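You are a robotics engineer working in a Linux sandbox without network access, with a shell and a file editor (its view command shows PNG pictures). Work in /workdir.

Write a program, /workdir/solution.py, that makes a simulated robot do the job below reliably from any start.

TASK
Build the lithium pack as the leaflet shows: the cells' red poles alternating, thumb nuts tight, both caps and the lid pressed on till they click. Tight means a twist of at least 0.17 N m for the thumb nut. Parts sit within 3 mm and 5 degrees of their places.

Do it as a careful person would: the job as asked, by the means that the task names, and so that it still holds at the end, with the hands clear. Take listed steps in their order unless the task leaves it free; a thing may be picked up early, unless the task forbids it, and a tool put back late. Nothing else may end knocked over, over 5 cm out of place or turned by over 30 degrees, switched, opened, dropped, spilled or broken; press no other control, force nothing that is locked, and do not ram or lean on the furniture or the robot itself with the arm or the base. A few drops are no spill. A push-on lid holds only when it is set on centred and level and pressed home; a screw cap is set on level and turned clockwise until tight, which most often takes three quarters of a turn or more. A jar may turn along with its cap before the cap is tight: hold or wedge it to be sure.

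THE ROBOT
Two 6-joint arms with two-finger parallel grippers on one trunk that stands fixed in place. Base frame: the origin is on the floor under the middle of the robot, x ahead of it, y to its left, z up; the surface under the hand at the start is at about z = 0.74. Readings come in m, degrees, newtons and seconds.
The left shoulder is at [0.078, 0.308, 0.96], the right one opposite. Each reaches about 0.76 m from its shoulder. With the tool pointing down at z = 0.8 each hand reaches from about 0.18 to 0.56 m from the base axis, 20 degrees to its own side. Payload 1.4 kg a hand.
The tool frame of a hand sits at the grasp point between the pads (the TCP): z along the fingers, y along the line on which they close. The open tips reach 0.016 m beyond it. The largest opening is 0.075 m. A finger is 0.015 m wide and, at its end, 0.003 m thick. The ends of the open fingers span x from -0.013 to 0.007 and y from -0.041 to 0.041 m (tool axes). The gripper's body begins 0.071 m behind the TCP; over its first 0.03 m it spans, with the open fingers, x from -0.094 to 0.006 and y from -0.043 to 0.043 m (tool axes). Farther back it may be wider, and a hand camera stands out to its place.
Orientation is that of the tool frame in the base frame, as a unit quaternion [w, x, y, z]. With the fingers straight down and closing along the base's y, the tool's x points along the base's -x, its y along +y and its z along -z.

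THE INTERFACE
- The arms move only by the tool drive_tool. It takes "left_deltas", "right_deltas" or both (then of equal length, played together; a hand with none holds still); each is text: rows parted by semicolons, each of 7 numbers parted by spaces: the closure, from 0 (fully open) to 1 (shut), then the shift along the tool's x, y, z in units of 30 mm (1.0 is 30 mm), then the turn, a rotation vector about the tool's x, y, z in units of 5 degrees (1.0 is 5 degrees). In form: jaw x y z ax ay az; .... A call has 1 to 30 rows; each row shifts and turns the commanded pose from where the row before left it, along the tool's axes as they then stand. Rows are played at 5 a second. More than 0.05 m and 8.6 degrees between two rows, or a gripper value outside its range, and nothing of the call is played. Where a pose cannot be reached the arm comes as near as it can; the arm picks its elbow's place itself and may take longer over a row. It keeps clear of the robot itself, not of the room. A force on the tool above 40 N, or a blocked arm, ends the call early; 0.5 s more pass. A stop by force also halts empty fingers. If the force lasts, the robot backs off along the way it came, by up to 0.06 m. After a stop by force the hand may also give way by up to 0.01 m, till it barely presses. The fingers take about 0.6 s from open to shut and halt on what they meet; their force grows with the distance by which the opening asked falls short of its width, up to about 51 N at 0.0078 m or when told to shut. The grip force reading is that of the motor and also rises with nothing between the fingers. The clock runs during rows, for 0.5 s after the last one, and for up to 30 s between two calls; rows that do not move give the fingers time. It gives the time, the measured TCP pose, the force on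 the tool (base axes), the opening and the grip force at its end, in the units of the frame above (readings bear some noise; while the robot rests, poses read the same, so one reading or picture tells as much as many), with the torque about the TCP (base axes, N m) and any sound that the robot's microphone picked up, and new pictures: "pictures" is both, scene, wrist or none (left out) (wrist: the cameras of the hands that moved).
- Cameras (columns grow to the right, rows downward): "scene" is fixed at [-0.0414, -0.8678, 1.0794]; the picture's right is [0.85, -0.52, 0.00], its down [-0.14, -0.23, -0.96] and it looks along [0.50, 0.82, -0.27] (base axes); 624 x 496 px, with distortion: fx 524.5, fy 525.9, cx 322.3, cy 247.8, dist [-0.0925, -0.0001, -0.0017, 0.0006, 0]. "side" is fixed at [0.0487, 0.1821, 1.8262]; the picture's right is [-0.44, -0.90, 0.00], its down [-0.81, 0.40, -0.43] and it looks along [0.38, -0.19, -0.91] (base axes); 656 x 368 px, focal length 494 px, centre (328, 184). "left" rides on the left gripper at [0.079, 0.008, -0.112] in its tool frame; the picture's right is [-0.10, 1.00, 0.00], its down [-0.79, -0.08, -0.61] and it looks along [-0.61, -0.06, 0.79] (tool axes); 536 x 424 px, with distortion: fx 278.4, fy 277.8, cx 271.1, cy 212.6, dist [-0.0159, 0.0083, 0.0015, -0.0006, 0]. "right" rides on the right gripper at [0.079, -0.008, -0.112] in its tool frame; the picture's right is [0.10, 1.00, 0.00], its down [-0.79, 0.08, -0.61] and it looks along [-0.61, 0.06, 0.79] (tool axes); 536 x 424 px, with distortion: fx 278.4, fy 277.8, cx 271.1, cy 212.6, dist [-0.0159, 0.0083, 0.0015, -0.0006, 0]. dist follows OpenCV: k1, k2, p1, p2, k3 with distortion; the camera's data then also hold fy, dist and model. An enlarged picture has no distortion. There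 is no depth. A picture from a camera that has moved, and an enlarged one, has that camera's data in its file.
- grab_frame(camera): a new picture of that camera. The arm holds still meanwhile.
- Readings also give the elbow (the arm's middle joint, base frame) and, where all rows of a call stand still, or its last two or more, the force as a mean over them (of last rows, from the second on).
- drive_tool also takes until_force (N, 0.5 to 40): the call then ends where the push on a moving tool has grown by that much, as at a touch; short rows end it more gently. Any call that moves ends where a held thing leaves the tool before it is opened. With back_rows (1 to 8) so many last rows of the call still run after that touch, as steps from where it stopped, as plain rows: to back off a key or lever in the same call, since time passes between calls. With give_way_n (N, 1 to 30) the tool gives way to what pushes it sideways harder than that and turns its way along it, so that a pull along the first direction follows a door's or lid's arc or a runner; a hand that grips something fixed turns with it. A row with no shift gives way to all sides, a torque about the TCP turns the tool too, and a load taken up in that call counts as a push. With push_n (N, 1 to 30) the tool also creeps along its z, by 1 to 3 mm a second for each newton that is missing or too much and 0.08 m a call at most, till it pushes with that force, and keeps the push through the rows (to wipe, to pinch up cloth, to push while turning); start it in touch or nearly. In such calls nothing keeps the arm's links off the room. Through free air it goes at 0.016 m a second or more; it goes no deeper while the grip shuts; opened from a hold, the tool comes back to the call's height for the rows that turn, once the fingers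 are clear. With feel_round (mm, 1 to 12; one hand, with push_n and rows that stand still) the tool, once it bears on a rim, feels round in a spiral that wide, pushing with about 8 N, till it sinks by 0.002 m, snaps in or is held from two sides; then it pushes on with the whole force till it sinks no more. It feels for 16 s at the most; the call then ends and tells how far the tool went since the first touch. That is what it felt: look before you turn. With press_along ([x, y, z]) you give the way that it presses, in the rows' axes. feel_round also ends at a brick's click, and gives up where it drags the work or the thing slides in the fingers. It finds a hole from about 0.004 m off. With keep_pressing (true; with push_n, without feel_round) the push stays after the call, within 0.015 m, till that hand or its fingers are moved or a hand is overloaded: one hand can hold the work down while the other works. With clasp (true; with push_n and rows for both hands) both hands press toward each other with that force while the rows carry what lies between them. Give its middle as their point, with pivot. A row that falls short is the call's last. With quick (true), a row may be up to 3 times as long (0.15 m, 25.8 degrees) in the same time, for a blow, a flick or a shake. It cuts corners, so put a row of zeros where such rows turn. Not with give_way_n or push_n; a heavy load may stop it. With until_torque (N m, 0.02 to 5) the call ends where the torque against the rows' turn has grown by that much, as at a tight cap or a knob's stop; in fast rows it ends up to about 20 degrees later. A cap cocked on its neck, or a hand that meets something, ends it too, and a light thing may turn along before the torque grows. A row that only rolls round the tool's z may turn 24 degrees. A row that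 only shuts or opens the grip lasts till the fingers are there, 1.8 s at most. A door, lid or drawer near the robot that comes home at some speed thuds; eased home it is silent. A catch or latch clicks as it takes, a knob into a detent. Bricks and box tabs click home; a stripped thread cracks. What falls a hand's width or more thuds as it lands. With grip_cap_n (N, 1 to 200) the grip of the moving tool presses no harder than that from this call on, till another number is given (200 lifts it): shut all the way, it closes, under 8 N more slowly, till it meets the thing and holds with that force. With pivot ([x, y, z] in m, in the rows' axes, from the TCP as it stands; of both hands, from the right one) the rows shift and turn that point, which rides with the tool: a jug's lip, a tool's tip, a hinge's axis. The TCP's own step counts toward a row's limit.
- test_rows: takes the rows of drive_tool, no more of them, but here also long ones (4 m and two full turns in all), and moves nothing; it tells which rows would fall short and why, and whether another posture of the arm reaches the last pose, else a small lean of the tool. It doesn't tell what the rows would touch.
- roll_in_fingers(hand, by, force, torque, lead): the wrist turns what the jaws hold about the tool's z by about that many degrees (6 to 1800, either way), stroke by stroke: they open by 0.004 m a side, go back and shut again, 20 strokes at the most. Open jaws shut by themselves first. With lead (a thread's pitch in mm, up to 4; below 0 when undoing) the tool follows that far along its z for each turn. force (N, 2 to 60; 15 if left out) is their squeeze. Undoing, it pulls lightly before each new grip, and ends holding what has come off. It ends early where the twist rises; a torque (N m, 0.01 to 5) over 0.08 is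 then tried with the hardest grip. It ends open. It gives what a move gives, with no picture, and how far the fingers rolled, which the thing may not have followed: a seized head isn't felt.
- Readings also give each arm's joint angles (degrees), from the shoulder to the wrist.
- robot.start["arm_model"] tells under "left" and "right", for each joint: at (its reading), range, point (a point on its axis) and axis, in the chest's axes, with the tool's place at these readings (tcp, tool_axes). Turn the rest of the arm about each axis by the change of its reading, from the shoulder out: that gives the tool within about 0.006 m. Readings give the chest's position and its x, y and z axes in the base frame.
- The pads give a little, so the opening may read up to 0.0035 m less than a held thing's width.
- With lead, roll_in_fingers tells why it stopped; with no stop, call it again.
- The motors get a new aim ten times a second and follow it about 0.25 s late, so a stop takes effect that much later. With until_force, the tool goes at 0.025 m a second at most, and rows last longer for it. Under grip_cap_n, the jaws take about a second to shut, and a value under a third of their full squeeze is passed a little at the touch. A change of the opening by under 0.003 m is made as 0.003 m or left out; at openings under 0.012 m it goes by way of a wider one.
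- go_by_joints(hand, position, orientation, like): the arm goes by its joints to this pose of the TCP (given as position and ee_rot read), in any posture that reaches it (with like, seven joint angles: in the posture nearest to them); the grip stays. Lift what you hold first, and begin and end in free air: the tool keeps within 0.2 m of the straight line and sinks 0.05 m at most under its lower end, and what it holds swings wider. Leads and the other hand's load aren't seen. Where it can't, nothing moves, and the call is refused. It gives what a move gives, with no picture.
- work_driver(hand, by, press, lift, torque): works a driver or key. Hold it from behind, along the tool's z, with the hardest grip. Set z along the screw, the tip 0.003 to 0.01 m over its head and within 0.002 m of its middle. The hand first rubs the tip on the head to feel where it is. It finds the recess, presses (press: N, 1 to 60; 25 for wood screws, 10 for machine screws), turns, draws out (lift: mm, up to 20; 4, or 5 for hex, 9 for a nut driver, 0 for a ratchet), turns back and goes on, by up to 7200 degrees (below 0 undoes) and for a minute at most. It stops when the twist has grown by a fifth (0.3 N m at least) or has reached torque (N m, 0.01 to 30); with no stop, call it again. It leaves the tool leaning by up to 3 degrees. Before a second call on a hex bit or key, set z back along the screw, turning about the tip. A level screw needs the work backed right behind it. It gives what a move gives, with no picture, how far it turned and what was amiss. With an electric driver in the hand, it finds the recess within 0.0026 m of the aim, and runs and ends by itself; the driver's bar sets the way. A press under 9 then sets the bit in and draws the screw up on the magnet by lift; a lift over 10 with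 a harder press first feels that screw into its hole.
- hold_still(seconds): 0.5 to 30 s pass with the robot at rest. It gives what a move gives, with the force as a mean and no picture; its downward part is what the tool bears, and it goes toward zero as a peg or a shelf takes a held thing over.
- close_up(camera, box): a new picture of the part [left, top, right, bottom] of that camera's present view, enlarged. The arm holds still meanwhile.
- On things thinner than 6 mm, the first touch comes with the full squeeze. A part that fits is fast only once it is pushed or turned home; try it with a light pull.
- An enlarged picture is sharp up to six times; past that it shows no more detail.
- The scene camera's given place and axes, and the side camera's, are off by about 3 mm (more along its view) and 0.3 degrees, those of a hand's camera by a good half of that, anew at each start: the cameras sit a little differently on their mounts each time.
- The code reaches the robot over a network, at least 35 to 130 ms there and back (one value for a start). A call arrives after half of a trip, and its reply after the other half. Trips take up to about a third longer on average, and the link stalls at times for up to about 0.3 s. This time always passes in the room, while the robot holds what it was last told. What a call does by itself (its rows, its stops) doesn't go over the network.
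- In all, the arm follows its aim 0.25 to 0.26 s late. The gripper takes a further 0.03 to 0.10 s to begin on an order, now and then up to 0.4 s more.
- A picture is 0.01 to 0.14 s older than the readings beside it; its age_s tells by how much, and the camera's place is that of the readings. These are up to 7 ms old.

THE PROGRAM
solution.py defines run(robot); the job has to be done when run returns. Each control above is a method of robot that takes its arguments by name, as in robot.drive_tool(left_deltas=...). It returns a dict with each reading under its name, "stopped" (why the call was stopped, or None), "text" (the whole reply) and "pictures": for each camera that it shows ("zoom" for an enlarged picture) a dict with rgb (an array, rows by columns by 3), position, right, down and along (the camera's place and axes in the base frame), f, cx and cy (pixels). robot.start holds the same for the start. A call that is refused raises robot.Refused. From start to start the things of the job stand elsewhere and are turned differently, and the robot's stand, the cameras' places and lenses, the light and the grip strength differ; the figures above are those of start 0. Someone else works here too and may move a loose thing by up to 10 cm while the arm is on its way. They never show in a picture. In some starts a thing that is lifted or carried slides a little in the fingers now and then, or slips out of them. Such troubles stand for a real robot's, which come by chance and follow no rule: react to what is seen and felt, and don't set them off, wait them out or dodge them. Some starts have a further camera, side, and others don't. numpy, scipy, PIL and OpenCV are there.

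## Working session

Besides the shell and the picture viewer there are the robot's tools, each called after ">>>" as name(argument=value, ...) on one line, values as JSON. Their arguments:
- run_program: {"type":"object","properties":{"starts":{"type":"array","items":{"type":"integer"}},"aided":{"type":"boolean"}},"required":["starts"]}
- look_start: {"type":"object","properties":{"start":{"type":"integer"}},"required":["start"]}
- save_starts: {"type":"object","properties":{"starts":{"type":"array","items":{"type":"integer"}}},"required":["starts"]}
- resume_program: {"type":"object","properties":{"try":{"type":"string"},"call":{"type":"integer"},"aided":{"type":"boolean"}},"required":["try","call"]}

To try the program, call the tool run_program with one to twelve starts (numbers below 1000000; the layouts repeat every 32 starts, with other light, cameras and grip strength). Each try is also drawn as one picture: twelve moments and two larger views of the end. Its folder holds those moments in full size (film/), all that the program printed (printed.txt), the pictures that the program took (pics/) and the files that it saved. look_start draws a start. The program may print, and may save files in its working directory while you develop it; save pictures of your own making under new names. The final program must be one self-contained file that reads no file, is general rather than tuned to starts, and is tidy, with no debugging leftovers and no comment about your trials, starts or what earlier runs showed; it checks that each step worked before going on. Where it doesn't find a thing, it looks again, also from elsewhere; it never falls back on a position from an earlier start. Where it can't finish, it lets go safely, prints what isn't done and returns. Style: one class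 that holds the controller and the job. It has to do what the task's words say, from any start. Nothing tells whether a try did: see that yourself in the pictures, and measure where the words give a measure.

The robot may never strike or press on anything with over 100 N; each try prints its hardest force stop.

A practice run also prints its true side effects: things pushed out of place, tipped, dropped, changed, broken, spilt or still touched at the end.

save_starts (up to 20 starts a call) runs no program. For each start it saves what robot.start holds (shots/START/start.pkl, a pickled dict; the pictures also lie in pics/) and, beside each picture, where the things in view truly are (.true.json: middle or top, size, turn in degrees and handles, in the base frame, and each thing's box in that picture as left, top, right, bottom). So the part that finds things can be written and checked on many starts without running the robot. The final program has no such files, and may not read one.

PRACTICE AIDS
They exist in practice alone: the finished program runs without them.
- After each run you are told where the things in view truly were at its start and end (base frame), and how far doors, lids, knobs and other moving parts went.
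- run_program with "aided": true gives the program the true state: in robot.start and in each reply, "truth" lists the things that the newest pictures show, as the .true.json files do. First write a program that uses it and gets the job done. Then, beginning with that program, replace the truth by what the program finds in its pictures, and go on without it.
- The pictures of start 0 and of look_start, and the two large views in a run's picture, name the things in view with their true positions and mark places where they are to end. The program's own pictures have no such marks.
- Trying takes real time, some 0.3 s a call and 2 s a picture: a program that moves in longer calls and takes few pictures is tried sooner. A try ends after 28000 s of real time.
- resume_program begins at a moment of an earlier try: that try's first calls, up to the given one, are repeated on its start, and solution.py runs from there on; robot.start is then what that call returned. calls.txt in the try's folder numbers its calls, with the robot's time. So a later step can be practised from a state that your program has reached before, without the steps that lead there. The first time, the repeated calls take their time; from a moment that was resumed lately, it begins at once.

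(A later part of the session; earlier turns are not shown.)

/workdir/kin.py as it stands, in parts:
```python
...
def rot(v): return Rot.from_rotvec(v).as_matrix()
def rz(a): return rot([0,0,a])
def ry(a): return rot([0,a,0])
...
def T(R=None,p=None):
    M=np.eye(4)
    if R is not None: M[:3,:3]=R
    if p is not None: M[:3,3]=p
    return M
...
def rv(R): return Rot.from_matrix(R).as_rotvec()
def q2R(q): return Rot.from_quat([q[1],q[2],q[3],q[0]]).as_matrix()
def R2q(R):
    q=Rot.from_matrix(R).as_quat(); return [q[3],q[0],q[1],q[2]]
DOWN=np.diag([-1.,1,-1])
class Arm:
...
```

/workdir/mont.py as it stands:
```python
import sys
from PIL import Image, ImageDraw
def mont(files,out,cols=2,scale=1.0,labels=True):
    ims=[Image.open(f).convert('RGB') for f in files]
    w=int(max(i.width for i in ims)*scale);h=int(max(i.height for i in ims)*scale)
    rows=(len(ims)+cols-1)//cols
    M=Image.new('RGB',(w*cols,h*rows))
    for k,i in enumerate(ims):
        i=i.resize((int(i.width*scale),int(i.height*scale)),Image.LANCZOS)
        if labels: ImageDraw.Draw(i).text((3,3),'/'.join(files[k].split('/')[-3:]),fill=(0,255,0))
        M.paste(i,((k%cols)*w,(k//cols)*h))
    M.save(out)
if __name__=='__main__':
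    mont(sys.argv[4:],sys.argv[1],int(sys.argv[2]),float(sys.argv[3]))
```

>>> run_program(starts=[0])

```text
start 0: the program ran to its end; ended at 41 s after 43 calls; force stops 0; side effects: none; picture: runs/003_start0/film.png
truly, at the start (base frame, m): cell case middle [0.519, -0.096, 0.774], turned -17.0 degrees; lithium cell middle [0.314, 0.438, 0.798], turned 137.0 degrees; lithium cell middle [0.318, 0.1, 0.798], turned 85.0 degrees; lithium cell middle [0.332, 0.303, 0.798], turned 111.0 degrees; lithium cell middle [0.652, 0.307, 0.798], turned -144.0 degrees; air spacer middle [0.462, 0.273, 0.779], turned -89.0 degrees; air spacer middle [0.464, 0.218, 0.779], turned -89.0 degrees; air spacer middle [0.465, 0.163, 0.779], turned -89.0 degrees; bus bar middle [0.314, -0.076, 0.747], turned -120.0 degrees; bus bar middle [0.366, -0.344, 0.747], turned -146.0 degrees; bus bar middle [0.457, -0.28, 0.747], turned 169.0 degrees; thumb nut middle [0.483, 0.092, 0.752], turned 167.0 degrees; thumb nut middle [0.467, -0.342, 0.752], turned 57.0 degrees; thumb nut middle [0.293, -0.362, 0.752], turned 134.0 degrees; thumb nut middle [0.375, 0.0, 0.752], turned 110.0 degrees; thumb nut middle [0.288, -0.212, 0.752], turned -7.0 degrees
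truly, at the end (base frame, m): cell case middle [0.519, -0.096, 0.774], turned -17.0 degrees; lithium cell middle [0.314, 0.438, 0.798], turned 137.0 degrees; lithium cell middle [0.318, 0.1, 0.798], turned 85.0 degrees; lithium cell middle [0.332, 0.303, 0.798], turned 111.0 degrees; lithium cell middle [0.652, 0.307, 0.798], turned -144.0 degrees; air spacer middle [0.462, 0.273, 0.779], turned -89.0 degrees; air spacer middle [0.464, 0.218, 0.779], turned -89.0 degrees; air spacer middle [0.465, 0.163, 0.779], turned -89.0 degrees; bus bar middle [0.314, -0.076, 0.747], turned -120.0 degrees; bus bar middle [0.366, -0.344, 0.747], turned -146.0 degrees; bus bar middle [0.457, -0.28, 0.747], turned 169.0 degrees; thumb nut middle [0.483, 0.092, 0.752], turned 167.0 degrees; thumb nut middle [0.467, -0.342, 0.752], turned 57.0 degrees; thumb nut middle [0.293, -0.362, 0.752], turned 134.0 degrees; thumb nut middle [0.375, 0.0, 0.752], turned 110.0 degrees; thumb nut middle [0.288, -0.212, 0.752], turned -7.0 degrees
-1.7, 0.2, 0.1]
left_moment: [0.06, 0.09, -0.05]
left_opening: 0.075
left_gripper_force: 0.1
left_joint angles: [0.0, 13.2, 0.0, 92.1, 74.7, 90.0, -0.2]
left_elbow: [0.14, 0.3001, 1.217]
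right_position: [0.3238, -0.2257, 0.9792]
right_ee_rot: [-0.002, 0.001, 1.0, 0.003]
right_force: [1.6, 0.3, 0.9]
right_moment: [0.04, -0.01, -0.04]
right_opening: 0.075
right_gripper_force: 0.1
right_joint angles: [13.4, 9.7, 0.0, 94.2, 76.1, 89.7, 13.5]
right_elbow: [0.123, -0.2851, 1.2199]
chest position: [-0.0, -0.0001, 0.96]
chest axes: [[1.0, -0.0001, 0.0], [0.0001, 1.0, 0.0], [0.0, 0.0, 1.0]] 0.905597448348999
taken ['stopped', 'text', 'taken', 'pictures'] 1.0748779773712158
3.22 times; it has an f, cx and cy of its own ['stopped', 'text', '3.22 times; it has an f, cx and cy of its own', 'pictures'] 0.8007545471191406
time: 40.3
left_position: [0.3486, 0.3003, 0.9702]
left_ee_rot: [0.0, 0.002, 1.0, 0.0]
left_force: [-1.5, -0.8, -1.3]
left_mean force: [-0.8, 0.2, -0.47]
left_moment: [0.03, 0.02, 0.01]
left_opening: 0.075
left_gripper_force: 0.0
left_joint angles: [0.0, 13.2, 0.0, 92.0, 74.7, 90.0, -0.2]
left_elbow: [0.14, 0.3001, 1.217]
right_position: [0.3237, -0.2253, 0.9792]
right_ee_rot: [-0.002, 0.0, 1.0, 0.003]
right_force: [0.9, 0.3, -0.2]
right_mean force: [0.06, 0.1, 0.07]
right_moment: [0.01, 0.03, 0.04]
right_opening: 0.075
right_gripper_force: 0.0
right_joint angles: [13.5, 9.7, 0.0, 94.2, 76.1, 89.7, 13.5]
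right_elbow: [0.123, -0.2851, 1.2199]
chest position: [-0.0, -0.0001, 0.96]
chest axes: [[1.0, 0.0, 0.0], [0.0, 1.0, 0.0], [0.0, 0.0, 1.0]] ['stopped', 'text', 'time', 'left_position', 'left_ee_rot', 'left_force', 'left_mean force', 'left_moment', 'left_opening', 'left_gripper_force', 'left_joint angles', 'left_elbow', 'right_position', 'right_ee_rot', 'right_force', 'right_mean force', 'right_moment', 'right_opening', 'right_gripper_force', 'right_joint angles', 'right_elbow', 'chest position', 'chest axes', 'pictures'] 7.019759178161621
{'left_deltas': '1 0 0 0 0 0 0', 'pictures': 'wrist'} real 2.5
time: 41.4
left_position: [0.35, 0.3003, 0.9703]
left_ee_rot: [0.0, 0.0, 1.0, 0.001]
left_force: [-2.3, 0.0, -0.2]
left_mean force: [-3.7, 0.14, -1.6]
left_moment: [-0.02, -0.03, -0.02]
left_opening: 0.0
left_gripper_force: 39.5
left_joint angles: [0.0, 13.4, 0.0, 91.7, 74.8, 90.1, 0.0]
left_elbow: [0.1408, 0.2999, 1.2171]
left joints allow a turn about the tool's z of: [120.0, -120.0] ['stopped', 'text', 'time', 'chest position', 'chest axes', 'pictures']
```

```bash
cd /workdir; ls runs; cat runs/003*/printed.txt
```

```text
002_start0
003_start0
{'left_deltas': '0 0 0 0 0 0 0'} real 0.72
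time: 0.8
left_position: [0.2894, 0.4212, 0.9776]
left_ee_rot: [0.001, -0.002, 1.0, 0.006]
left_force: [-0.3, -0.3, 0.8]
left_mean force: [-0.03, -0.09, -0.17]
left_moment: [0.0, 0.0, 0.02]
left_opening: 0.075
left_gripper_force: 0.1
left_joint angles: [-23.6, 5.5, 0.0, 99.3, 74.8, 90.6, -23.4]
left_elbow: [0.1019, 0.318, 1.223]
left joints allow a turn about the tool's z of: [90.0, -150.0] ['stopped', 'text', 'time', 'chest position', 'chest axes', 'pictures']
{'left_deltas': '0 -1 0 0 0 0 0;0 -1 0 0 0 0 0;0 -1 0 0 0 0 0'} real 1.0
time: 1.9
left_position: [0.3776, 0.4195, 0.9782]
left_ee_rot: [0.002, -0.001, 1.0, 0.005]
left_force: [-7.0, -1.6, -4.4]
left_moment: [-0.04, -0.03, -0.03]
left_opening: 0.075
left_gripper_force: 0.1
left_joint angles: [-18.1, 24.1, 0.0, 75.6, 79.9, 90.6, -17.9]
left_elbow: [0.1821, 0.3401, 1.201]
left joints allow a turn about the tool's z of: [100.0, -140.0] ['stopped', 'text', 'time', 'chest position', 'chest axes', 'pictures']
{'left_deltas': '0 0 0 0 0 0 0;0 0 0 0 0 0 0'} real 0.81
time: 2.8
left_position: [0.3779, 0.4196, 0.9782]
left_ee_rot: [0.002, -0.001, 1.0, 0.006]
left_force: [-3.1, -1.1, -1.4]
left_mean force: [-3.02, -0.59, -1.28]
left_moment: [-0.02, -0.03, 0.02]
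left_opening: 0.075
left_gripper_force: 0.1
left_joint angles: [-18.1, 24.1, 0.0, 75.6, 79.8, 90.6, -17.9]
left_elbow: [0.1809, 0.34, 1.201]
left joints allow a turn about the tool's z of: [100.0, -140.0] ['stopped', 'text', 'time', 'chest position', 'chest axes', 'pictures']
{'left_deltas': '0 1 0 0 0 0 0;0 1 0 0 0 0 0;0 1 0 0 0 0 0'} real 0.99
time: 4.0
left_position: [0.2894, 0.4195, 0.9785]
left_ee_rot: [0.0, -0.002, 1.0, 0.006]
left_force: [5.2, 0.9, 1.9]
left_moment: [0.01, 0.0, 0.02]
left_opening: 0.075
left_gripper_force: 0.0
left_joint angles: [-23.3, 5.5, 0.0, 99.2, 75.1, 90.6, -23.1]
left_elbow: [0.1009, 0.318, 1.223]
left joints allow a turn about the tool's z of: [90.0, -150.0] ['stopped', 'text', 'time', 'chest position', 'chest axes', 'pictures']
{'left_deltas': '0 0 0 0 0 0 0;0 0 0 0 0 0 0'} real 0.72
time: 4.9
left_position: [0.2893, 0.4195, 0.9784]
left_ee_rot: [0.0, -0.002, 1.0, 0.006]
left_force: [1.8, 1.0, 0.6]
left_mean force: [2.21, 0.4, 0.79]
left_moment: [0.01, -0.01, 0.02]
left_opening: 0.075
left_gripper_force: 0.1
left_joint angles: [-23.3, 5.5, 0.0, 99.2, 75.1, 90.6, -23.1]
left_elbow: [0.1019, 0.318, 1.2231]
left joints allow a turn about the tool's z of: [90.0, -150.0] ['stopped', 'text', 'time', 'chest position', 'chest axes', 'pictures']
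[0.2893, 0.4208, 0.9783] [0.0, -0.002, 1.0, 0.006] [-23.6, 5.5, 0.0, 99.2, 75.0, 90.6, -23.4]
[0.2886, 0.4223, 0.9785] [0.0, -0.002, 1.0, 0.006] [-23.8, 5.5, 0.0, 99.2, 75.0, 90.6, -23.6]
[0.2885, 0.4229, 0.9783] [0.0, -0.002, 1.0, 0.006] [-23.9, 5.6, 0.0, 99.1, 75.0, 90.6, -23.7]
[0.2883, 0.4242, 0.9785] [0.0, -0.003, 1.0, 0.006] [-24.2, 5.6, 0.0, 99.0, 75.0, 90.6, -24.0]
[0.2887, 0.4247, 0.9786] [0.001, -0.002, 1.0, 0.006] [-24.3, 5.7, 0.0, 98.9, 75.0, 90.6, -24.1]
[0.2895, 0.4256, 0.9786] [0.002, -0.002, 1.0, 0.007] [-24.4, 5.8, 0.0, 98.8, 74.9, 90.6, -24.2]
[0.2889, 0.427, 0.9781] [0.001, -0.002, 1.0, 0.006] [-24.6, 5.9, 0.0, 98.8, 74.9, 90.6, -24.4]
[0.2886, 0.4281, 0.9782] [0.001, -0.002, 1.0, 0.006] [-24.9, 5.9, 0.0, 98.7, 74.9, 90.6, -24.7]
[0.2893, 0.4275, 0.9777] [0.001, 0.0, 1.0, 0.006] [-24.6, 6.0, 0.0, 98.7, 74.9, 90.6, -24.6]
[0.2895, 0.4273, 0.9776] [0.001, 0.0, 1.0, 0.006] [-24.6, 6.0, 0.0, 98.7, 74.8, 90.6, -24.6]
[0.2895, 0.4274, 0.9776] [0.001, -0.001, 1.0, 0.006] [-24.6, 6.1, 0.0, 98.7, 74.8, 90.6, -24.5]
[0.2894, 0.4258, 0.9781] [0.0, -0.001, 1.0, 0.006] [-24.4, 6.1, 0.0, 98.7, 75.0, 90.6, -24.3]
[0.2899, 0.4254, 0.9779] [0.0, -0.001, 1.0, 0.006] [-24.3, 6.0, 0.0, 98.8, 74.9, 90.6, -24.2]
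[0.2899, 0.4241, 0.9775] [0.0, -0.001, 1.0, 0.006] [-24.0, 6.0, 0.0, 98.9, 74.9, 90.6, -23.9]
[0.2896, 0.4228, 0.9769] [-0.001, -0.001, 1.0, 0.005] [-23.8, 5.9, 0.0, 99.1, 74.8, 90.6, -23.7]
[0.2897, 0.4223, 0.9769] [-0.001, -0.002, 1.0, 0.005] [-23.7, 5.9, 0.0, 99.1, 74.8, 90.6, -23.6]
[0.2896, 0.4214, 0.9772] [-0.002, -0.002, 1.0, 0.005] [-23.6, 5.9, 0.0, 99.1, 75.0, 90.6, -23.5]
[0.2893, 0.4215, 0.9781] [-0.002, -0.002, 1.0, 0.005] [-23.7, 5.8, 0.0, 98.9, 75.2, 90.6, -23.5]
[0.2897, 0.4217, 0.9795] [-0.002, -0.002, 1.0, 0.005] [-23.6, 5.8, 0.0, 98.6, 75.4, 90.6, -23.5]
[0.2901, 0.4216, 0.9812] [-0.001, -0.002, 1.0, 0.005] [-23.6, 5.9, 0.0, 98.2, 75.8, 90.6, -23.4]
[0.2901, 0.4217, 0.9812] [-0.001, -0.002, 1.0, 0.005] [-23.6, 5.8, 0.0, 98.2, 75.8, 90.6, -23.5]
[0.2894, 0.4212, 0.9825] [-0.001, -0.001, 1.0, 0.005] [-23.6, 5.7, 0.0, 98.1, 76.1, 90.6, -23.4]
[0.2888, 0.4213, 0.9825] [-0.002, -0.002, 1.0, 0.005] [-23.7, 5.7, 0.0, 98.1, 76.2, 90.6, -23.5]
[0.2882, 0.4209, 0.9834] [-0.003, -0.002, 1.0, 0.005] [-23.7, 5.6, 0.0, 98.0, 76.5, 90.6, -23.5]
[0.2882, 0.4209, 0.9834] [-0.003, -0.002, 1.0, 0.005] [-23.7, 5.6, 0.0, 98.0, 76.4, 90.6, -23.5]
[0.2881, 0.4221, 0.9835] [-0.002, -0.004, 1.0, 0.005] [-23.8, 5.6, 0.0, 98.0, 76.3, 90.6, -23.5]
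[0.289, 0.422, 0.9831] [-0.001, -0.003, 1.0, 0.005] [-23.8, 5.6, 0.0, 98.0, 76.2, 90.6, -23.5]
[0.2891, 0.4215, 0.9823] [0.0, -0.002, 1.0, 0.006] [-23.7, 5.6, 0.0, 98.2, 76.0, 90.6, -23.4]
[0.2896, 0.4219, 0.982] [0.001, -0.003, 1.0, 0.006] [-23.7, 5.6, 0.0, 98.2, 75.8, 90.6, -23.4]
[0.2889, 0.4219, 0.98] [0.0, -0.003, 1.0, 0.006] [-23.8, 5.6, 0.0, 98.7, 75.4, 90.6, -23.4]
[0.29, 0.4217, 0.9796] [0.001, -0.002, 1.0, 0.006] [-23.6, 5.6, 0.0, 98.7, 75.2, 90.6, -23.4]
[0.29, 0.4217, 0.9796] [0.001, -0.002, 1.0, 0.006] [-23.6, 5.6, 0.0, 98.7, 75.2, 90.6, -23.4]
{'stopped': None, 'text': 'left hand would fall short: row 1, 2, 3 (row 1: joint 4 at its end (1 is at the shoulder); short by 0.006 m and 0.0 degrees; no clear posture reaches the last pose from here)', 'left hand would fall short': 'row 1, 2, 3 (row 1: joint 4 at its end (1 is at the shoulder); short by 0.006 m and 0.0 degrees; no clear posture reaches the last pose from here)', 'pictures': {}}
time: 29.6
left_position: [0.3485, 0.2999, 0.9701]
left_ee_rot: [0.0, 0.003, 1.0, 0.0]
left_force: [-1.7, 0.2, 0.1]
left_moment: [0.06, 0.09, -0.05]
left_opening: 0.075
left_gripper_force: 0.1
left_joint angles: [0.0, 13.2, 0.0, 92.1, 74.7, 90.0, -0.2]
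left_elbow: [0.14, 0.3001, 1.217]
right_position: [0.3238, -0.2257, 0.9792]
right_ee_rot: [-0.002, 0.001, 1.0, 0.003]
right_force: [1.6, 0.3, 0.9]
right_moment: [0.04, -0.01, -0.04]
right_opening: 0.075
right_gripper_force: 0.1
right_joint angles: [13.4, 9.7, 0.0, 94.2, 76.1, 89.7, 13.5]
right_elbow: [0.123, -0.2851, 1.2199]
chest position: [-0.0, -0.0001, 0.96]
chest axes: [[1.0, -0.0001, 0.0], [0.0001, 1.0, 0.0], [0.0, 0.0, 1.0]] 0.905597448348999
taken ['stopped', 'text', 'taken', 'pictures'] 1.0748779773712158
3.22 times; it has an f, cx and cy of its own ['stopped', 'text', '3.22 times; it has an f, cx and cy of its own', 'pictures'] 0.8007545471191406
time: 40.3
left_position: [0.3486, 0.3003, 0.9702]
left_ee_rot: [0.0, 0.002, 1.0, 0.0]
left_force: [-1.5, -0.8, -1.3]
left_mean force: [-0.8, 0.2, -0.47]
left_moment: [0.03, 0.02, 0.01]
left_opening: 0.075
left_gripper_force: 0.0
left_joint angles: [0.0, 13.2, 0.0, 92.0, 74.7, 90.0, -0.2]
left_elbow: [0.14, 0.3001, 1.217]
right_position: [0.3237, -0.2253, 0.9792]
right_ee_rot: [-0.002, 0.0, 1.0, 0.003]
right_force: [0.9, 0.3, -0.2]
right_mean force: [0.06, 0.1, 0.07]
right_moment: [0.01, 0.03, 0.04]
right_opening: 0.075
right_gripper_force: 0.0
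right_joint angles: [13.5, 9.7, 0.0, 94.2, 76.1, 89.7, 13.5]
right_elbow: [0.123, -0.2851, 1.2199]
chest position: [-0.0, -0.0001, 0.96]
chest axes: [[1.0, 0.0, 0.0], [0.0, 1.0, 0.0], [0.0, 0.0, 1.0]] ['stopped', 'text', 'time', 'left_position', 'left_ee_rot', 'left_force', 'left_mean force', 'left_moment', 'left_opening', 'left_gripper_force', 'left_joint angles', 'left_elbow', 'right_position', 'right_ee_rot', 'right_force', 'right_mean force', 'right_moment', 'right_opening', 'right_gripper_force', 'right_joint angles', 'right_elbow', 'chest position', 'chest axes', 'pictures'] 7.019759178161621
{'left_deltas': '1 0 0 0 0 0 0', 'pictures': 'wrist'} real 2.5
time: 41.4
left_position: [0.35, 0.3003, 0.9703]
left_ee_rot: [0.0, 0.0, 1.0, 0.001]
left_force: [-2.3, 0.0, -0.2]
left_mean force: [-3.7, 0.14, -1.6]
left_moment: [-0.02, -0.03, -0.02]
left_opening: 0.0
left_gripper_force: 39.5
left_joint angles: [0.0, 13.4, 0.0, 91.7, 74.8, 90.1, 0.0]
left_elbow: [0.1408, 0.2999, 1.2171]
left joints allow a turn about the tool's z of: [120.0, -120.0] ['stopped', 'text', 'time', 'chest position', 'chest axes', 'pictures']
```

```bash
cd /workdir; cat > dev.py <<'E'
import numpy as np, pickle, time, cv2
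from kin import *
CAM={'left':(np.array([0.079,0.008,-0.112])),'right':np.array([0.079,-0.008,-0.112])}
class Dev:
    def __init__(s,robot):
        s.r=robot; s.last=dict(robot.start)
        st=robot.start if 'arm_model' in robot.start else pickle.load(open('/workdir/shots/0/start.pkl','rb'))
        s.arm={h:Arm(st,h) for h in('left','right')}
        s.cmd={h:s.meas(h) for h in s.arm}; s.jaw={h:0. for h in s.arm}
        s.f=open('log.txt','w'); s.shots=[]
    def log(s,*a): print(*a,file=s.f,flush=True)
    def meas(s,h): return T(q2R(s.last[h+'_ee_rot']),s.last[h+'_position'])
    def q(s,h): return np.radians(np.array(s.last[h+'_joint angles'])[J])
    def upd(s,r): s.last.update(r); return r
    def extra(s,r): return [l for l in r['text'].split('\n') if not l.startswith(('left_','right_','chest','time','left joints','right joints'))]
    def rows(s,h,G,step=0.03,turn=7.,jaw=None):
        A=s.cmd[h]; d=G[:3,3]-A[:3,3]; w=rv(A[:3,:3].T@G[:3,:3])
        n=max(1,int(np.ceil(max(np.linalg.norm(d)/step,np.degrees(np.linalg.norm(w))/turn)-1e-6)))
        if jaw is not None: s.jaw[h]=jaw
        out=[]
        for k in range(n):
            R=A[:3,:3]@rot(w*k/n)
            out.append(' '.join('%.5f'%v for v in [s.jaw[h],*(R.T@d/n/0.03),*(np.degrees(w)/n/5)]))
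        return out
    def move(s,h,G,step=0.03,turn=7.,jaw=None,still=0,**k):
        rows=s.rows(h,G,step,turn,jaw)+['%.4f 0 0 0 0 0 0'%s.jaw[h]]*still
        for i in range(0,len(rows),30):
            r=s.upd(s.r.drive_tool(**{h+'_deltas':';'.join(rows[i:i+30])},**k))
            if r['stopped']: break
        s.cmd[h]=G.copy() if not r['stopped'] else s.meas(h)
        if s.extra(r): s.log('  extra',r['stopped'],s.extra(r))
        return r
    def goj(s,h,G):
        r=s.upd(s.r.go_by_joints(hand=h,position=[float(v) for v in G[:3,3]],orientation=[float(v) for v in R2q(G[:3,:3])])); s.cmd[h]=G.copy(); return r
    def state(s,h,tag=''):
        l=s.last; M=s.meas(h)
        s.log(tag,'t',l['time'],l[h+'_position'],'err',np.round((M[:3,3]-s.cmd[h][:3,3])*1000,1),np.round(np.degrees(rv(M[:3,:3]@s.cmd[h][:3,:3].T)),1),'F',l[h+'_force'],'M',l[h+'_moment'],'open',l[h+'_opening'],l[h+'_gripper_force'])
    def shot(s,cam,box=None,tag=''):
        r=s.r.grab_frame(camera=cam) if box is None else s.r.close_up(camera=cam,box=[int(b) for b in box])
        p=dict(r['pictures'][cam if box is None else 'zoom']); p['cam']=cam; p['tag']=tag; p['truth']=r.get('truth')
        p['read']={k:v for k,v in s.last.items() if k.startswith(('left_','right_','time'))}
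        s.shots.append(p); pickle.dump(p,open('shot%03d.pkl'%len(s.shots),'wb'))
        return p
def proj(p,X):
    X=np.atleast_2d(X)-p['position']; z=X@p['along']; x=X@p['right']/z; y=X@p['down']/z
    if 'dist' in p:
        k1,k2,p1,p2,k3=p['dist']; r2=x*x+y*y; g=1+k1*r2+k2*r2*r2+k3*r2**3
        x,y=x*g+2*p1*x*y+p2*(r2+2*x*x),y*g+p1*(r2+2*y*y)+2*p2*x*y
    return np.c_[p['f']*x+p['cx'],p.get('fy',p['f'])*y+p['cy']]
def pose(x,y,z,yaw=0,tilt=0):
    return T(rz(np.radians(yaw))@ry(-np.radians(tilt))@DOWN,[x,y,z])
E
cat > solution.py <<'E'
import sys; sys.path.insert(0,'/workdir')
from dev import *
def run(robot):
    d=Dev(robot)
    tr=robot.start['truth']
    side=robot.start['pictures']['side']
    def zoom(cam,p,X,size,tag):
        u=proj(p,X)[0]; hgt,w=p['rgb'].shape[:2]; a=size/2; b=a*hgt/w
        u=np.clip(u,[a,b],[w-a,hgt-b])
        d.shot(cam,[u[0]-a,u[1]-b,u[0]+a,u[1]+b],tag)
    c=np.array(tr[0]['centre'])
    zoom('side',side,c,150,'case')
    h='right'
    d.goj(h,pose(c[0]-0.03,c[1]-0.04,0.93,0,10))
    p=d.shot(h); zoom(h,p,c,260,'case')
    d.move(h,pose(c[0]+0.0,c[1]-0.0,0.87,0,10))
    p=d.shot(h); zoom(h,p,c+[0,0.06,0.03],180,'case');zoom(h,p,c+[0,-0.06,0.03],180,'case')
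    d.move(h,pose(c[0]-0.06,c[1]-0.1,0.97,0,10))
    d.move(h,pose(c[0]+0.05,c[1]-0.1,1.0,0,40))
    p=d.shot(h)
    for b in ([150,20,400,200],[250,20,500,200]): d.shot(h,b)
    b=np.array(tr[8]['centre']); d.move(h,pose(0.35,-0.2,0.95,0,0))
    d.move(h,pose(b[0]+0.02,b[1],0.80,0,0)); p=d.shot(h); zoom(h,p,b,150,'bar')
    b=np.array(tr[12]['centre']); d.move(h,pose(b[0]+0.02,b[1],0.80,0,0)); p=d.shot(h); zoom(h,p,b,90,'nut')
    h='left'
    b=np.array(tr[2]['centre']); d.move(h,pose(b[0]+0.01,b[1],0.92,0,0)); p=d.shot(h); zoom(h,p,b+[0,0,0.04],220,'cell')
    b=np.array(tr[6]['centre']); d.move(h,pose(b[0]-0.01,b[1],0.92,0,15)); p=d.shot(h); zoom(h,p,b+[0,0,0.0],220,'spacer')
    d.move(h,d.cmd[h],jaw=1.); d.shot(h); d.shot(h,[200,100,400,258])
E
```

```text
(no output)
```

>>> run_program(starts=[2,14,12], aided=true)

```text
start 2: the program ran to its end; ended at 18 s after 29 calls; force stops 0; side effects: none; picture: runs/004_start2/film.png
truly, at the start (base frame, m): cell case middle [0.459, 0.048, 0.774], turned -89.0 degrees; lithium cell middle [0.325, 0.456, 0.798], turned -109.0 degrees; lithium cell middle [0.405, 0.311, 0.798], turned -118.0 degrees; lithium cell middle [0.32, 0.29, 0.798], turned -168.0 degrees; lithium cell middle [0.303, 0.156, 0.798], turned -16.0 degrees; air spacer middle [0.542, 0.364, 0.779], turned -100.0 degrees; air spacer middle [0.532, 0.31, 0.779], turned -100.0 degrees; air spacer middle [0.523, 0.256, 0.779], turned -100.0 degrees; bus bar middle [0.405, -0.21, 0.747], turned 25.0 degrees; bus bar middle [0.307, -0.228, 0.747], turned 3.0 degrees; bus bar middle [0.297, -0.401, 0.747], turned 33.0 degrees; thumb nut middle [0.607, 0.076, 0.752], turned 154.0 degrees; thumb nut middle [0.417, -0.276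, 0.752], turned -150.0 degrees; thumb nut middle [0.557, 0.13, 0.752], turned -137.0 degrees; thumb nut middle [0.441, -0.117, 0.752], turned -164.0 degrees; thumb nut middle [0.373, -0.098, 0.752], turned 178.0 degrees
truly, at the end (base frame, m): cell case middle [0.459, 0.048, 0.774], turned -89.0 degrees; lithium cell middle [0.325, 0.456, 0.798], turned -109.0 degrees; lithium cell middle [0.405, 0.311, 0.798], turned -118.0 degrees; lithium cell middle [0.32, 0.29, 0.798], turned -168.0 degrees; lithium cell middle [0.303, 0.156, 0.798], turned -16.0 degrees; air spacer middle [0.542, 0.364, 0.779], turned -100.0 degrees; air spacer middle [0.532, 0.31, 0.779], turned -100.0 degrees; air spacer middle [0.523, 0.256, 0.779], turned -100.0 degrees; bus bar middle [0.405, -0.21, 0.747], turned 25.0 degrees; bus bar middle [0.307, -0.228, 0.747], turned 3.0 degrees; bus bar middle [0.297, -0.401, 0.747], turned 33.0 degrees; thumb nut middle [0.607, 0.076, 0.752], turned 154.0 degrees; thumb nut middle [0.417, -0.276, 0.752], turned -150.0 degrees; thumb nut middle [0.557, 0.13, 0.752], turned -137.0 degrees; thumb nut middle [0.441, -0.117, 0.752], turned -164.0 degrees; thumb nut middle [0.373, -0.098, 0.752], turned 178.0 degrees

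start 14: the program ran to its end; ended at 19 s after 29 calls; force stops 0; side effects: none; picture: runs/004_start14/film.png
truly, at the start (base frame, m): cell case middle [0.472, 0.033, 0.774], turned 115.0 degrees; lithium cell middle [0.441, 0.443, 0.798], turned 0.0 degrees; lithium cell middle [0.262, 0.43, 0.798], turned -146.0 degrees; lithium cell middle [0.365, 0.24, 0.798], turned 62.0 degrees; lithium cell middle [0.335, 0.138, 0.798], turned 162.0 degrees; air spacer middle [0.495, 0.328, 0.779], turned -79.0 degrees; air spacer middle [0.505, 0.274, 0.779], turned -79.0 degrees; air spacer middle [0.516, 0.22, 0.779], turned -79.0 degrees; bus bar middle [0.403, -0.347, 0.747], turned -125.0 degrees; bus bar middle [0.341, -0.137, 0.747], turned -16.0 degrees; bus bar middle [0.268, -0.422, 0.747], turned 83.0 degrees; thumb nut middle [0.25, -0.184, 0.752], turned 144.0 degrees; thumb nut middle [0.559, -0.113, 0.752], turned 85.0 degrees; thumb nut middle [0.579, -0.17, 0.752], turned -9.0 degrees; thumb nut middle [0.393, -0.266, 0.752], turned 20.0 degrees; thumb nut middle [0.434, -0.189, 0.752], turned -32.0 degrees
truly, at the end (base frame, m): cell case middle [0.472, 0.033, 0.774], turned 115.0 degrees; lithium cell middle [0.441, 0.443, 0.798], turned 0.0 degrees; lithium cell middle [0.262, 0.43, 0.798], turned -146.0 degrees; lithium cell middle [0.365, 0.24, 0.798], turned 62.0 degrees; lithium cell middle [0.335, 0.138, 0.798], turned 162.0 degrees; air spacer middle [0.495, 0.328, 0.779], turned -79.0 degrees; air spacer middle [0.505, 0.274, 0.779], turned -79.0 degrees; air spacer middle [0.516, 0.22, 0.779], turned -79.0 degrees; bus bar middle [0.403, -0.347, 0.747], turned -125.0 degrees; bus bar middle [0.341, -0.137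, 0.747], turned -16.0 degrees; bus bar middle [0.268, -0.422, 0.747], turned 83.0 degrees; thumb nut middle [0.25, -0.184, 0.752], turned 144.0 degrees; thumb nut middle [0.559, -0.113, 0.752], turned 85.0 degrees; thumb nut middle [0.579, -0.17, 0.752], turned -9.0 degrees; thumb nut middle [0.393, -0.266, 0.752], turned 20.0 degrees; thumb nut middle [0.434, -0.189, 0.752], turned -32.0 degrees

start 12: the program crashed; ended at 0 s after 2 calls; force stops 0; side effects: none; picture: runs/004_start12/film.png
truly, at the start (base frame, m): cell case middle [0.463, 0.06, 0.774], turned 131.0 degrees; lithium cell middle [0.592, 0.318, 0.798], turned 3.0 degrees; lithium cell middle [0.31, 0.305, 0.798], turned -24.0 degrees; lithium cell middle [0.29, 0.419, 0.798], turned -163.0 degrees; lithium cell middle [0.288, 0.151, 0.798], turned 1.0 degrees; air spacer middle [0.46, 0.383, 0.779], turned -69.0 degrees; air spacer middle [0.479, 0.331, 0.779], turned -69.0 degrees; air spacer middle [0.499, 0.28, 0.779], turned -69.0 degrees; bus bar middle [0.35, -0.302, 0.747], turned 3.0 degrees; bus bar middle [0.529, -0.429, 0.747], turned -37.0 degrees; bus bar middle [0.352, -0.374, 0.747], turned 104.0 degrees; thumb nut middle [0.27, 0.007, 0.752], turned -127.0 degrees; thumb nut middle [0.445, -0.169, 0.752], turned -47.0 degrees; thumb nut middle [0.242, 0.072, 0.752], turned -41.0 degrees; thumb nut middle [0.254, -0.427, 0.752], turned -160.0 degrees; thumb nut middle [0.26, -0.241, 0.752], turned -177.0 degrees
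truly, at the end (base frame, m): cell case middle [0.463, 0.06, 0.774], turned 131.0 degrees; lithium cell middle [0.592, 0.318, 0.798], turned 3.0 degrees; lithium cell middle [0.31, 0.305, 0.798], turned -24.0 degrees; lithium cell middle [0.29, 0.419, 0.798], turned -163.0 degrees; lithium cell middle [0.288, 0.151, 0.798], turned 1.0 degrees; air spacer middle [0.46, 0.383, 0.779], turned -69.0 degrees; air spacer middle [0.479, 0.331, 0.779], turned -69.0 degrees; air spacer middle [0.499, 0.28, 0.779], turned -69.0 degrees; bus bar middle [0.35, -0.302, 0.747], turned 3.0 degrees; bus bar middle [0.529, -0.429, 0.747], turned -37.0 degrees; bus bar middle [0.352, -0.374, 0.747], turned 104.0 degrees; thumb nut middle [0.27, 0.007, 0.752], turned -127.0 degrees; thumb nut middle [0.445, -0.169, 0.752], turned -47.0 degrees; thumb nut middle [0.242, 0.072, 0.752], turned -41.0 degrees; thumb nut middle [0.254, -0.427, 0.752], turned -160.0 degrees; thumb nut middle [0.26, -0.241, 0.752], turned -177.0 degrees
Traceback (most recent call last):
  File "solution.py", line 14, in run
    d.goj(h,pose(c[0]-0.03,c[1]-0.04,0.93,0,10))
    ~~~~~^^^^^^^^^^^^^^^^^^^^^^^^^^^^^^^^^^^^^^^
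  File "/workdir/dev.py", line 34, in goj
    r=s.upd(s.r.go_by_joints(hand=h,position=[float(v) for v in G[:3,3]],orientation=[float(v) for v in R2q(G[:3,:3])])); s.cmd[h]=G.copy(); return r
            ~~~~~~~~~~~~~~~~^^^^^^^^^^^^^^^^^^^^^^^^^^^^^^^^^^^^^^^^^^^^^^^^^^^^^^^^^^^^^^^^^^^^^^^^^^^^^^^^^^^^^^^^^^^
Refused: it found no way there; nothing moved
```

```bash
cd /workdir; ls runs; ls -l --time-style=full-iso runs/00[456]*/shot00[1].pkl runs/00[456]*/shot02*.pkl; cat runs/004*/log.txt; ls runs/004*/pics/*.png
```

```text
002_start0
003_start0
004_start12
004_start14
004_start2
-rw-r--r-- 1 agent agent 727581 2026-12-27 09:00:25.185617254 +0000 runs/004_start12/shot001.pkl
-rw-r--r-- 1 agent agent 727581 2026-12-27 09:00:24.979385407 +0000 runs/004_start14/shot001.pkl
-rw-r--r-- 1 agent agent 727581 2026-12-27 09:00:25.726087621 +0000 runs/004_start2/shot001.pkl
  extra None ['right hand out of reach, approached as far as the arm can: row 2 (row 2: joint 4 at its end (1 is at the shoulder); short by 0.023 m and 0.0 degrees)']
  extra None ['right hand out of reach, approached as far as the arm can: row 9 (row 9: joint 4 at its end (1 is at the shoulder); short by 0.027 m and 0.0 degrees)']
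  extra None ['right hand out of reach, approached as far as the arm can: row 2 (row 2: joint 4 at its end (1 is at the shoulder); short by 0.017 m and 0.0 degrees)']
runs/004_start12/pics/000_left.png
runs/004_start12/pics/000_right.png
runs/004_start12/pics/000_scene.png
runs/004_start12/pics/000_side.png
runs/004_start12/pics/001_zoom.png
runs/004_start14/pics/000_left.png
runs/004_start14/pics/000_right.png
runs/004_start14/pics/000_scene.png
runs/004_start14/pics/000_side.png
runs/004_start14/pics/001_zoom.png
runs/004_start14/pics/003_right.png
runs/004_start14/pics/004_zoom.png
runs/004_start14/pics/006_right.png
runs/004_start14/pics/007_zoom.png
runs/004_start14/pics/008_zoom.png
runs/004_start14/pics/012_right.png
runs/004_start14/pics/013_zoom.png
runs/004_start14/pics/014_zoom.png
runs/004_start14/pics/017_right.png
runs/004_start14/pics/018_zoom.png
runs/004_start14/pics/021_right.png
runs/004_start14/pics/022_zoom.png
runs/004_start14/pics/024_left.png
runs/004_start14/pics/025_zoom.png
runs/004_start14/pics/027_left.png
runs/004_start14/pics/028_zoom.png
runs/004_start14/pics/031_left.png
runs/004_start14/pics/032_zoom.png
runs/004_start2/pics/000_left.png
runs/004_start2/pics/000_right.png
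runs/004_start2/pics/000_scene.png
runs/004_start2/pics/000_side.png
runs/004_start2/pics/001_zoom.png
runs/004_start2/pics/003_right.png
runs/004_start2/pics/004_zoom.png
runs/004_start2/pics/006_right.png
runs/004_start2/pics/007_zoom.png
runs/004_start2/pics/008_zoom.png
runs/004_start2/pics/012_right.png
runs/004_start2/pics/013_zoom.png
runs/004_start2/pics/014_zoom.png
runs/004_start2/pics/018_right.png
runs/004_start2/pics/019_zoom.png
runs/004_start2/pics/021_right.png
runs/004_start2/pics/022_zoom.png
runs/004_start2/pics/024_left.png
runs/004_start2/pics/025_zoom.png
runs/004_start2/pics/028_left.png
runs/004_start2/pics/029_zoom.png
runs/004_start2/pics/031_left.png
runs/004_start2/pics/032_zoom.pngls: cannot access 'runs/00[456]*/shot02*.pkl': No such file or directory
```

```bash
cd /workdir; P=runs/004_start2/pics; python3 mont.py tmp/a.png 3 1 $P/001_zoom.png $P/003_right.png $P/004_zoom.png $P/006_right.png $P/007_zoom.png $P/008_zoom.png $P/012_right.png $P/013_zoom.png $P/014_zoom.png;  python3 mont.py tmp/b.png 4 0.9 $P/018* $P/019*.png $P/021*.png $P/022*.png $P/024*.png $P/025*.png $P/028*.png $P/029*.png $P/031*.png $P/032*.png 2>&1 | tail -1;  python3 mont.py tmp/b.png 4 0.9 $P/018*.png $P/019*.png $P/021*.png $P/022*.png $P/024*.png $P/025*.png $P/028*.png $P/029*.png $P/031*.png $P/032*.png
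```

```text
PIL.UnidentifiedImageError: cannot identify image file 'runs/004_start2/pics/018_right.json'
```

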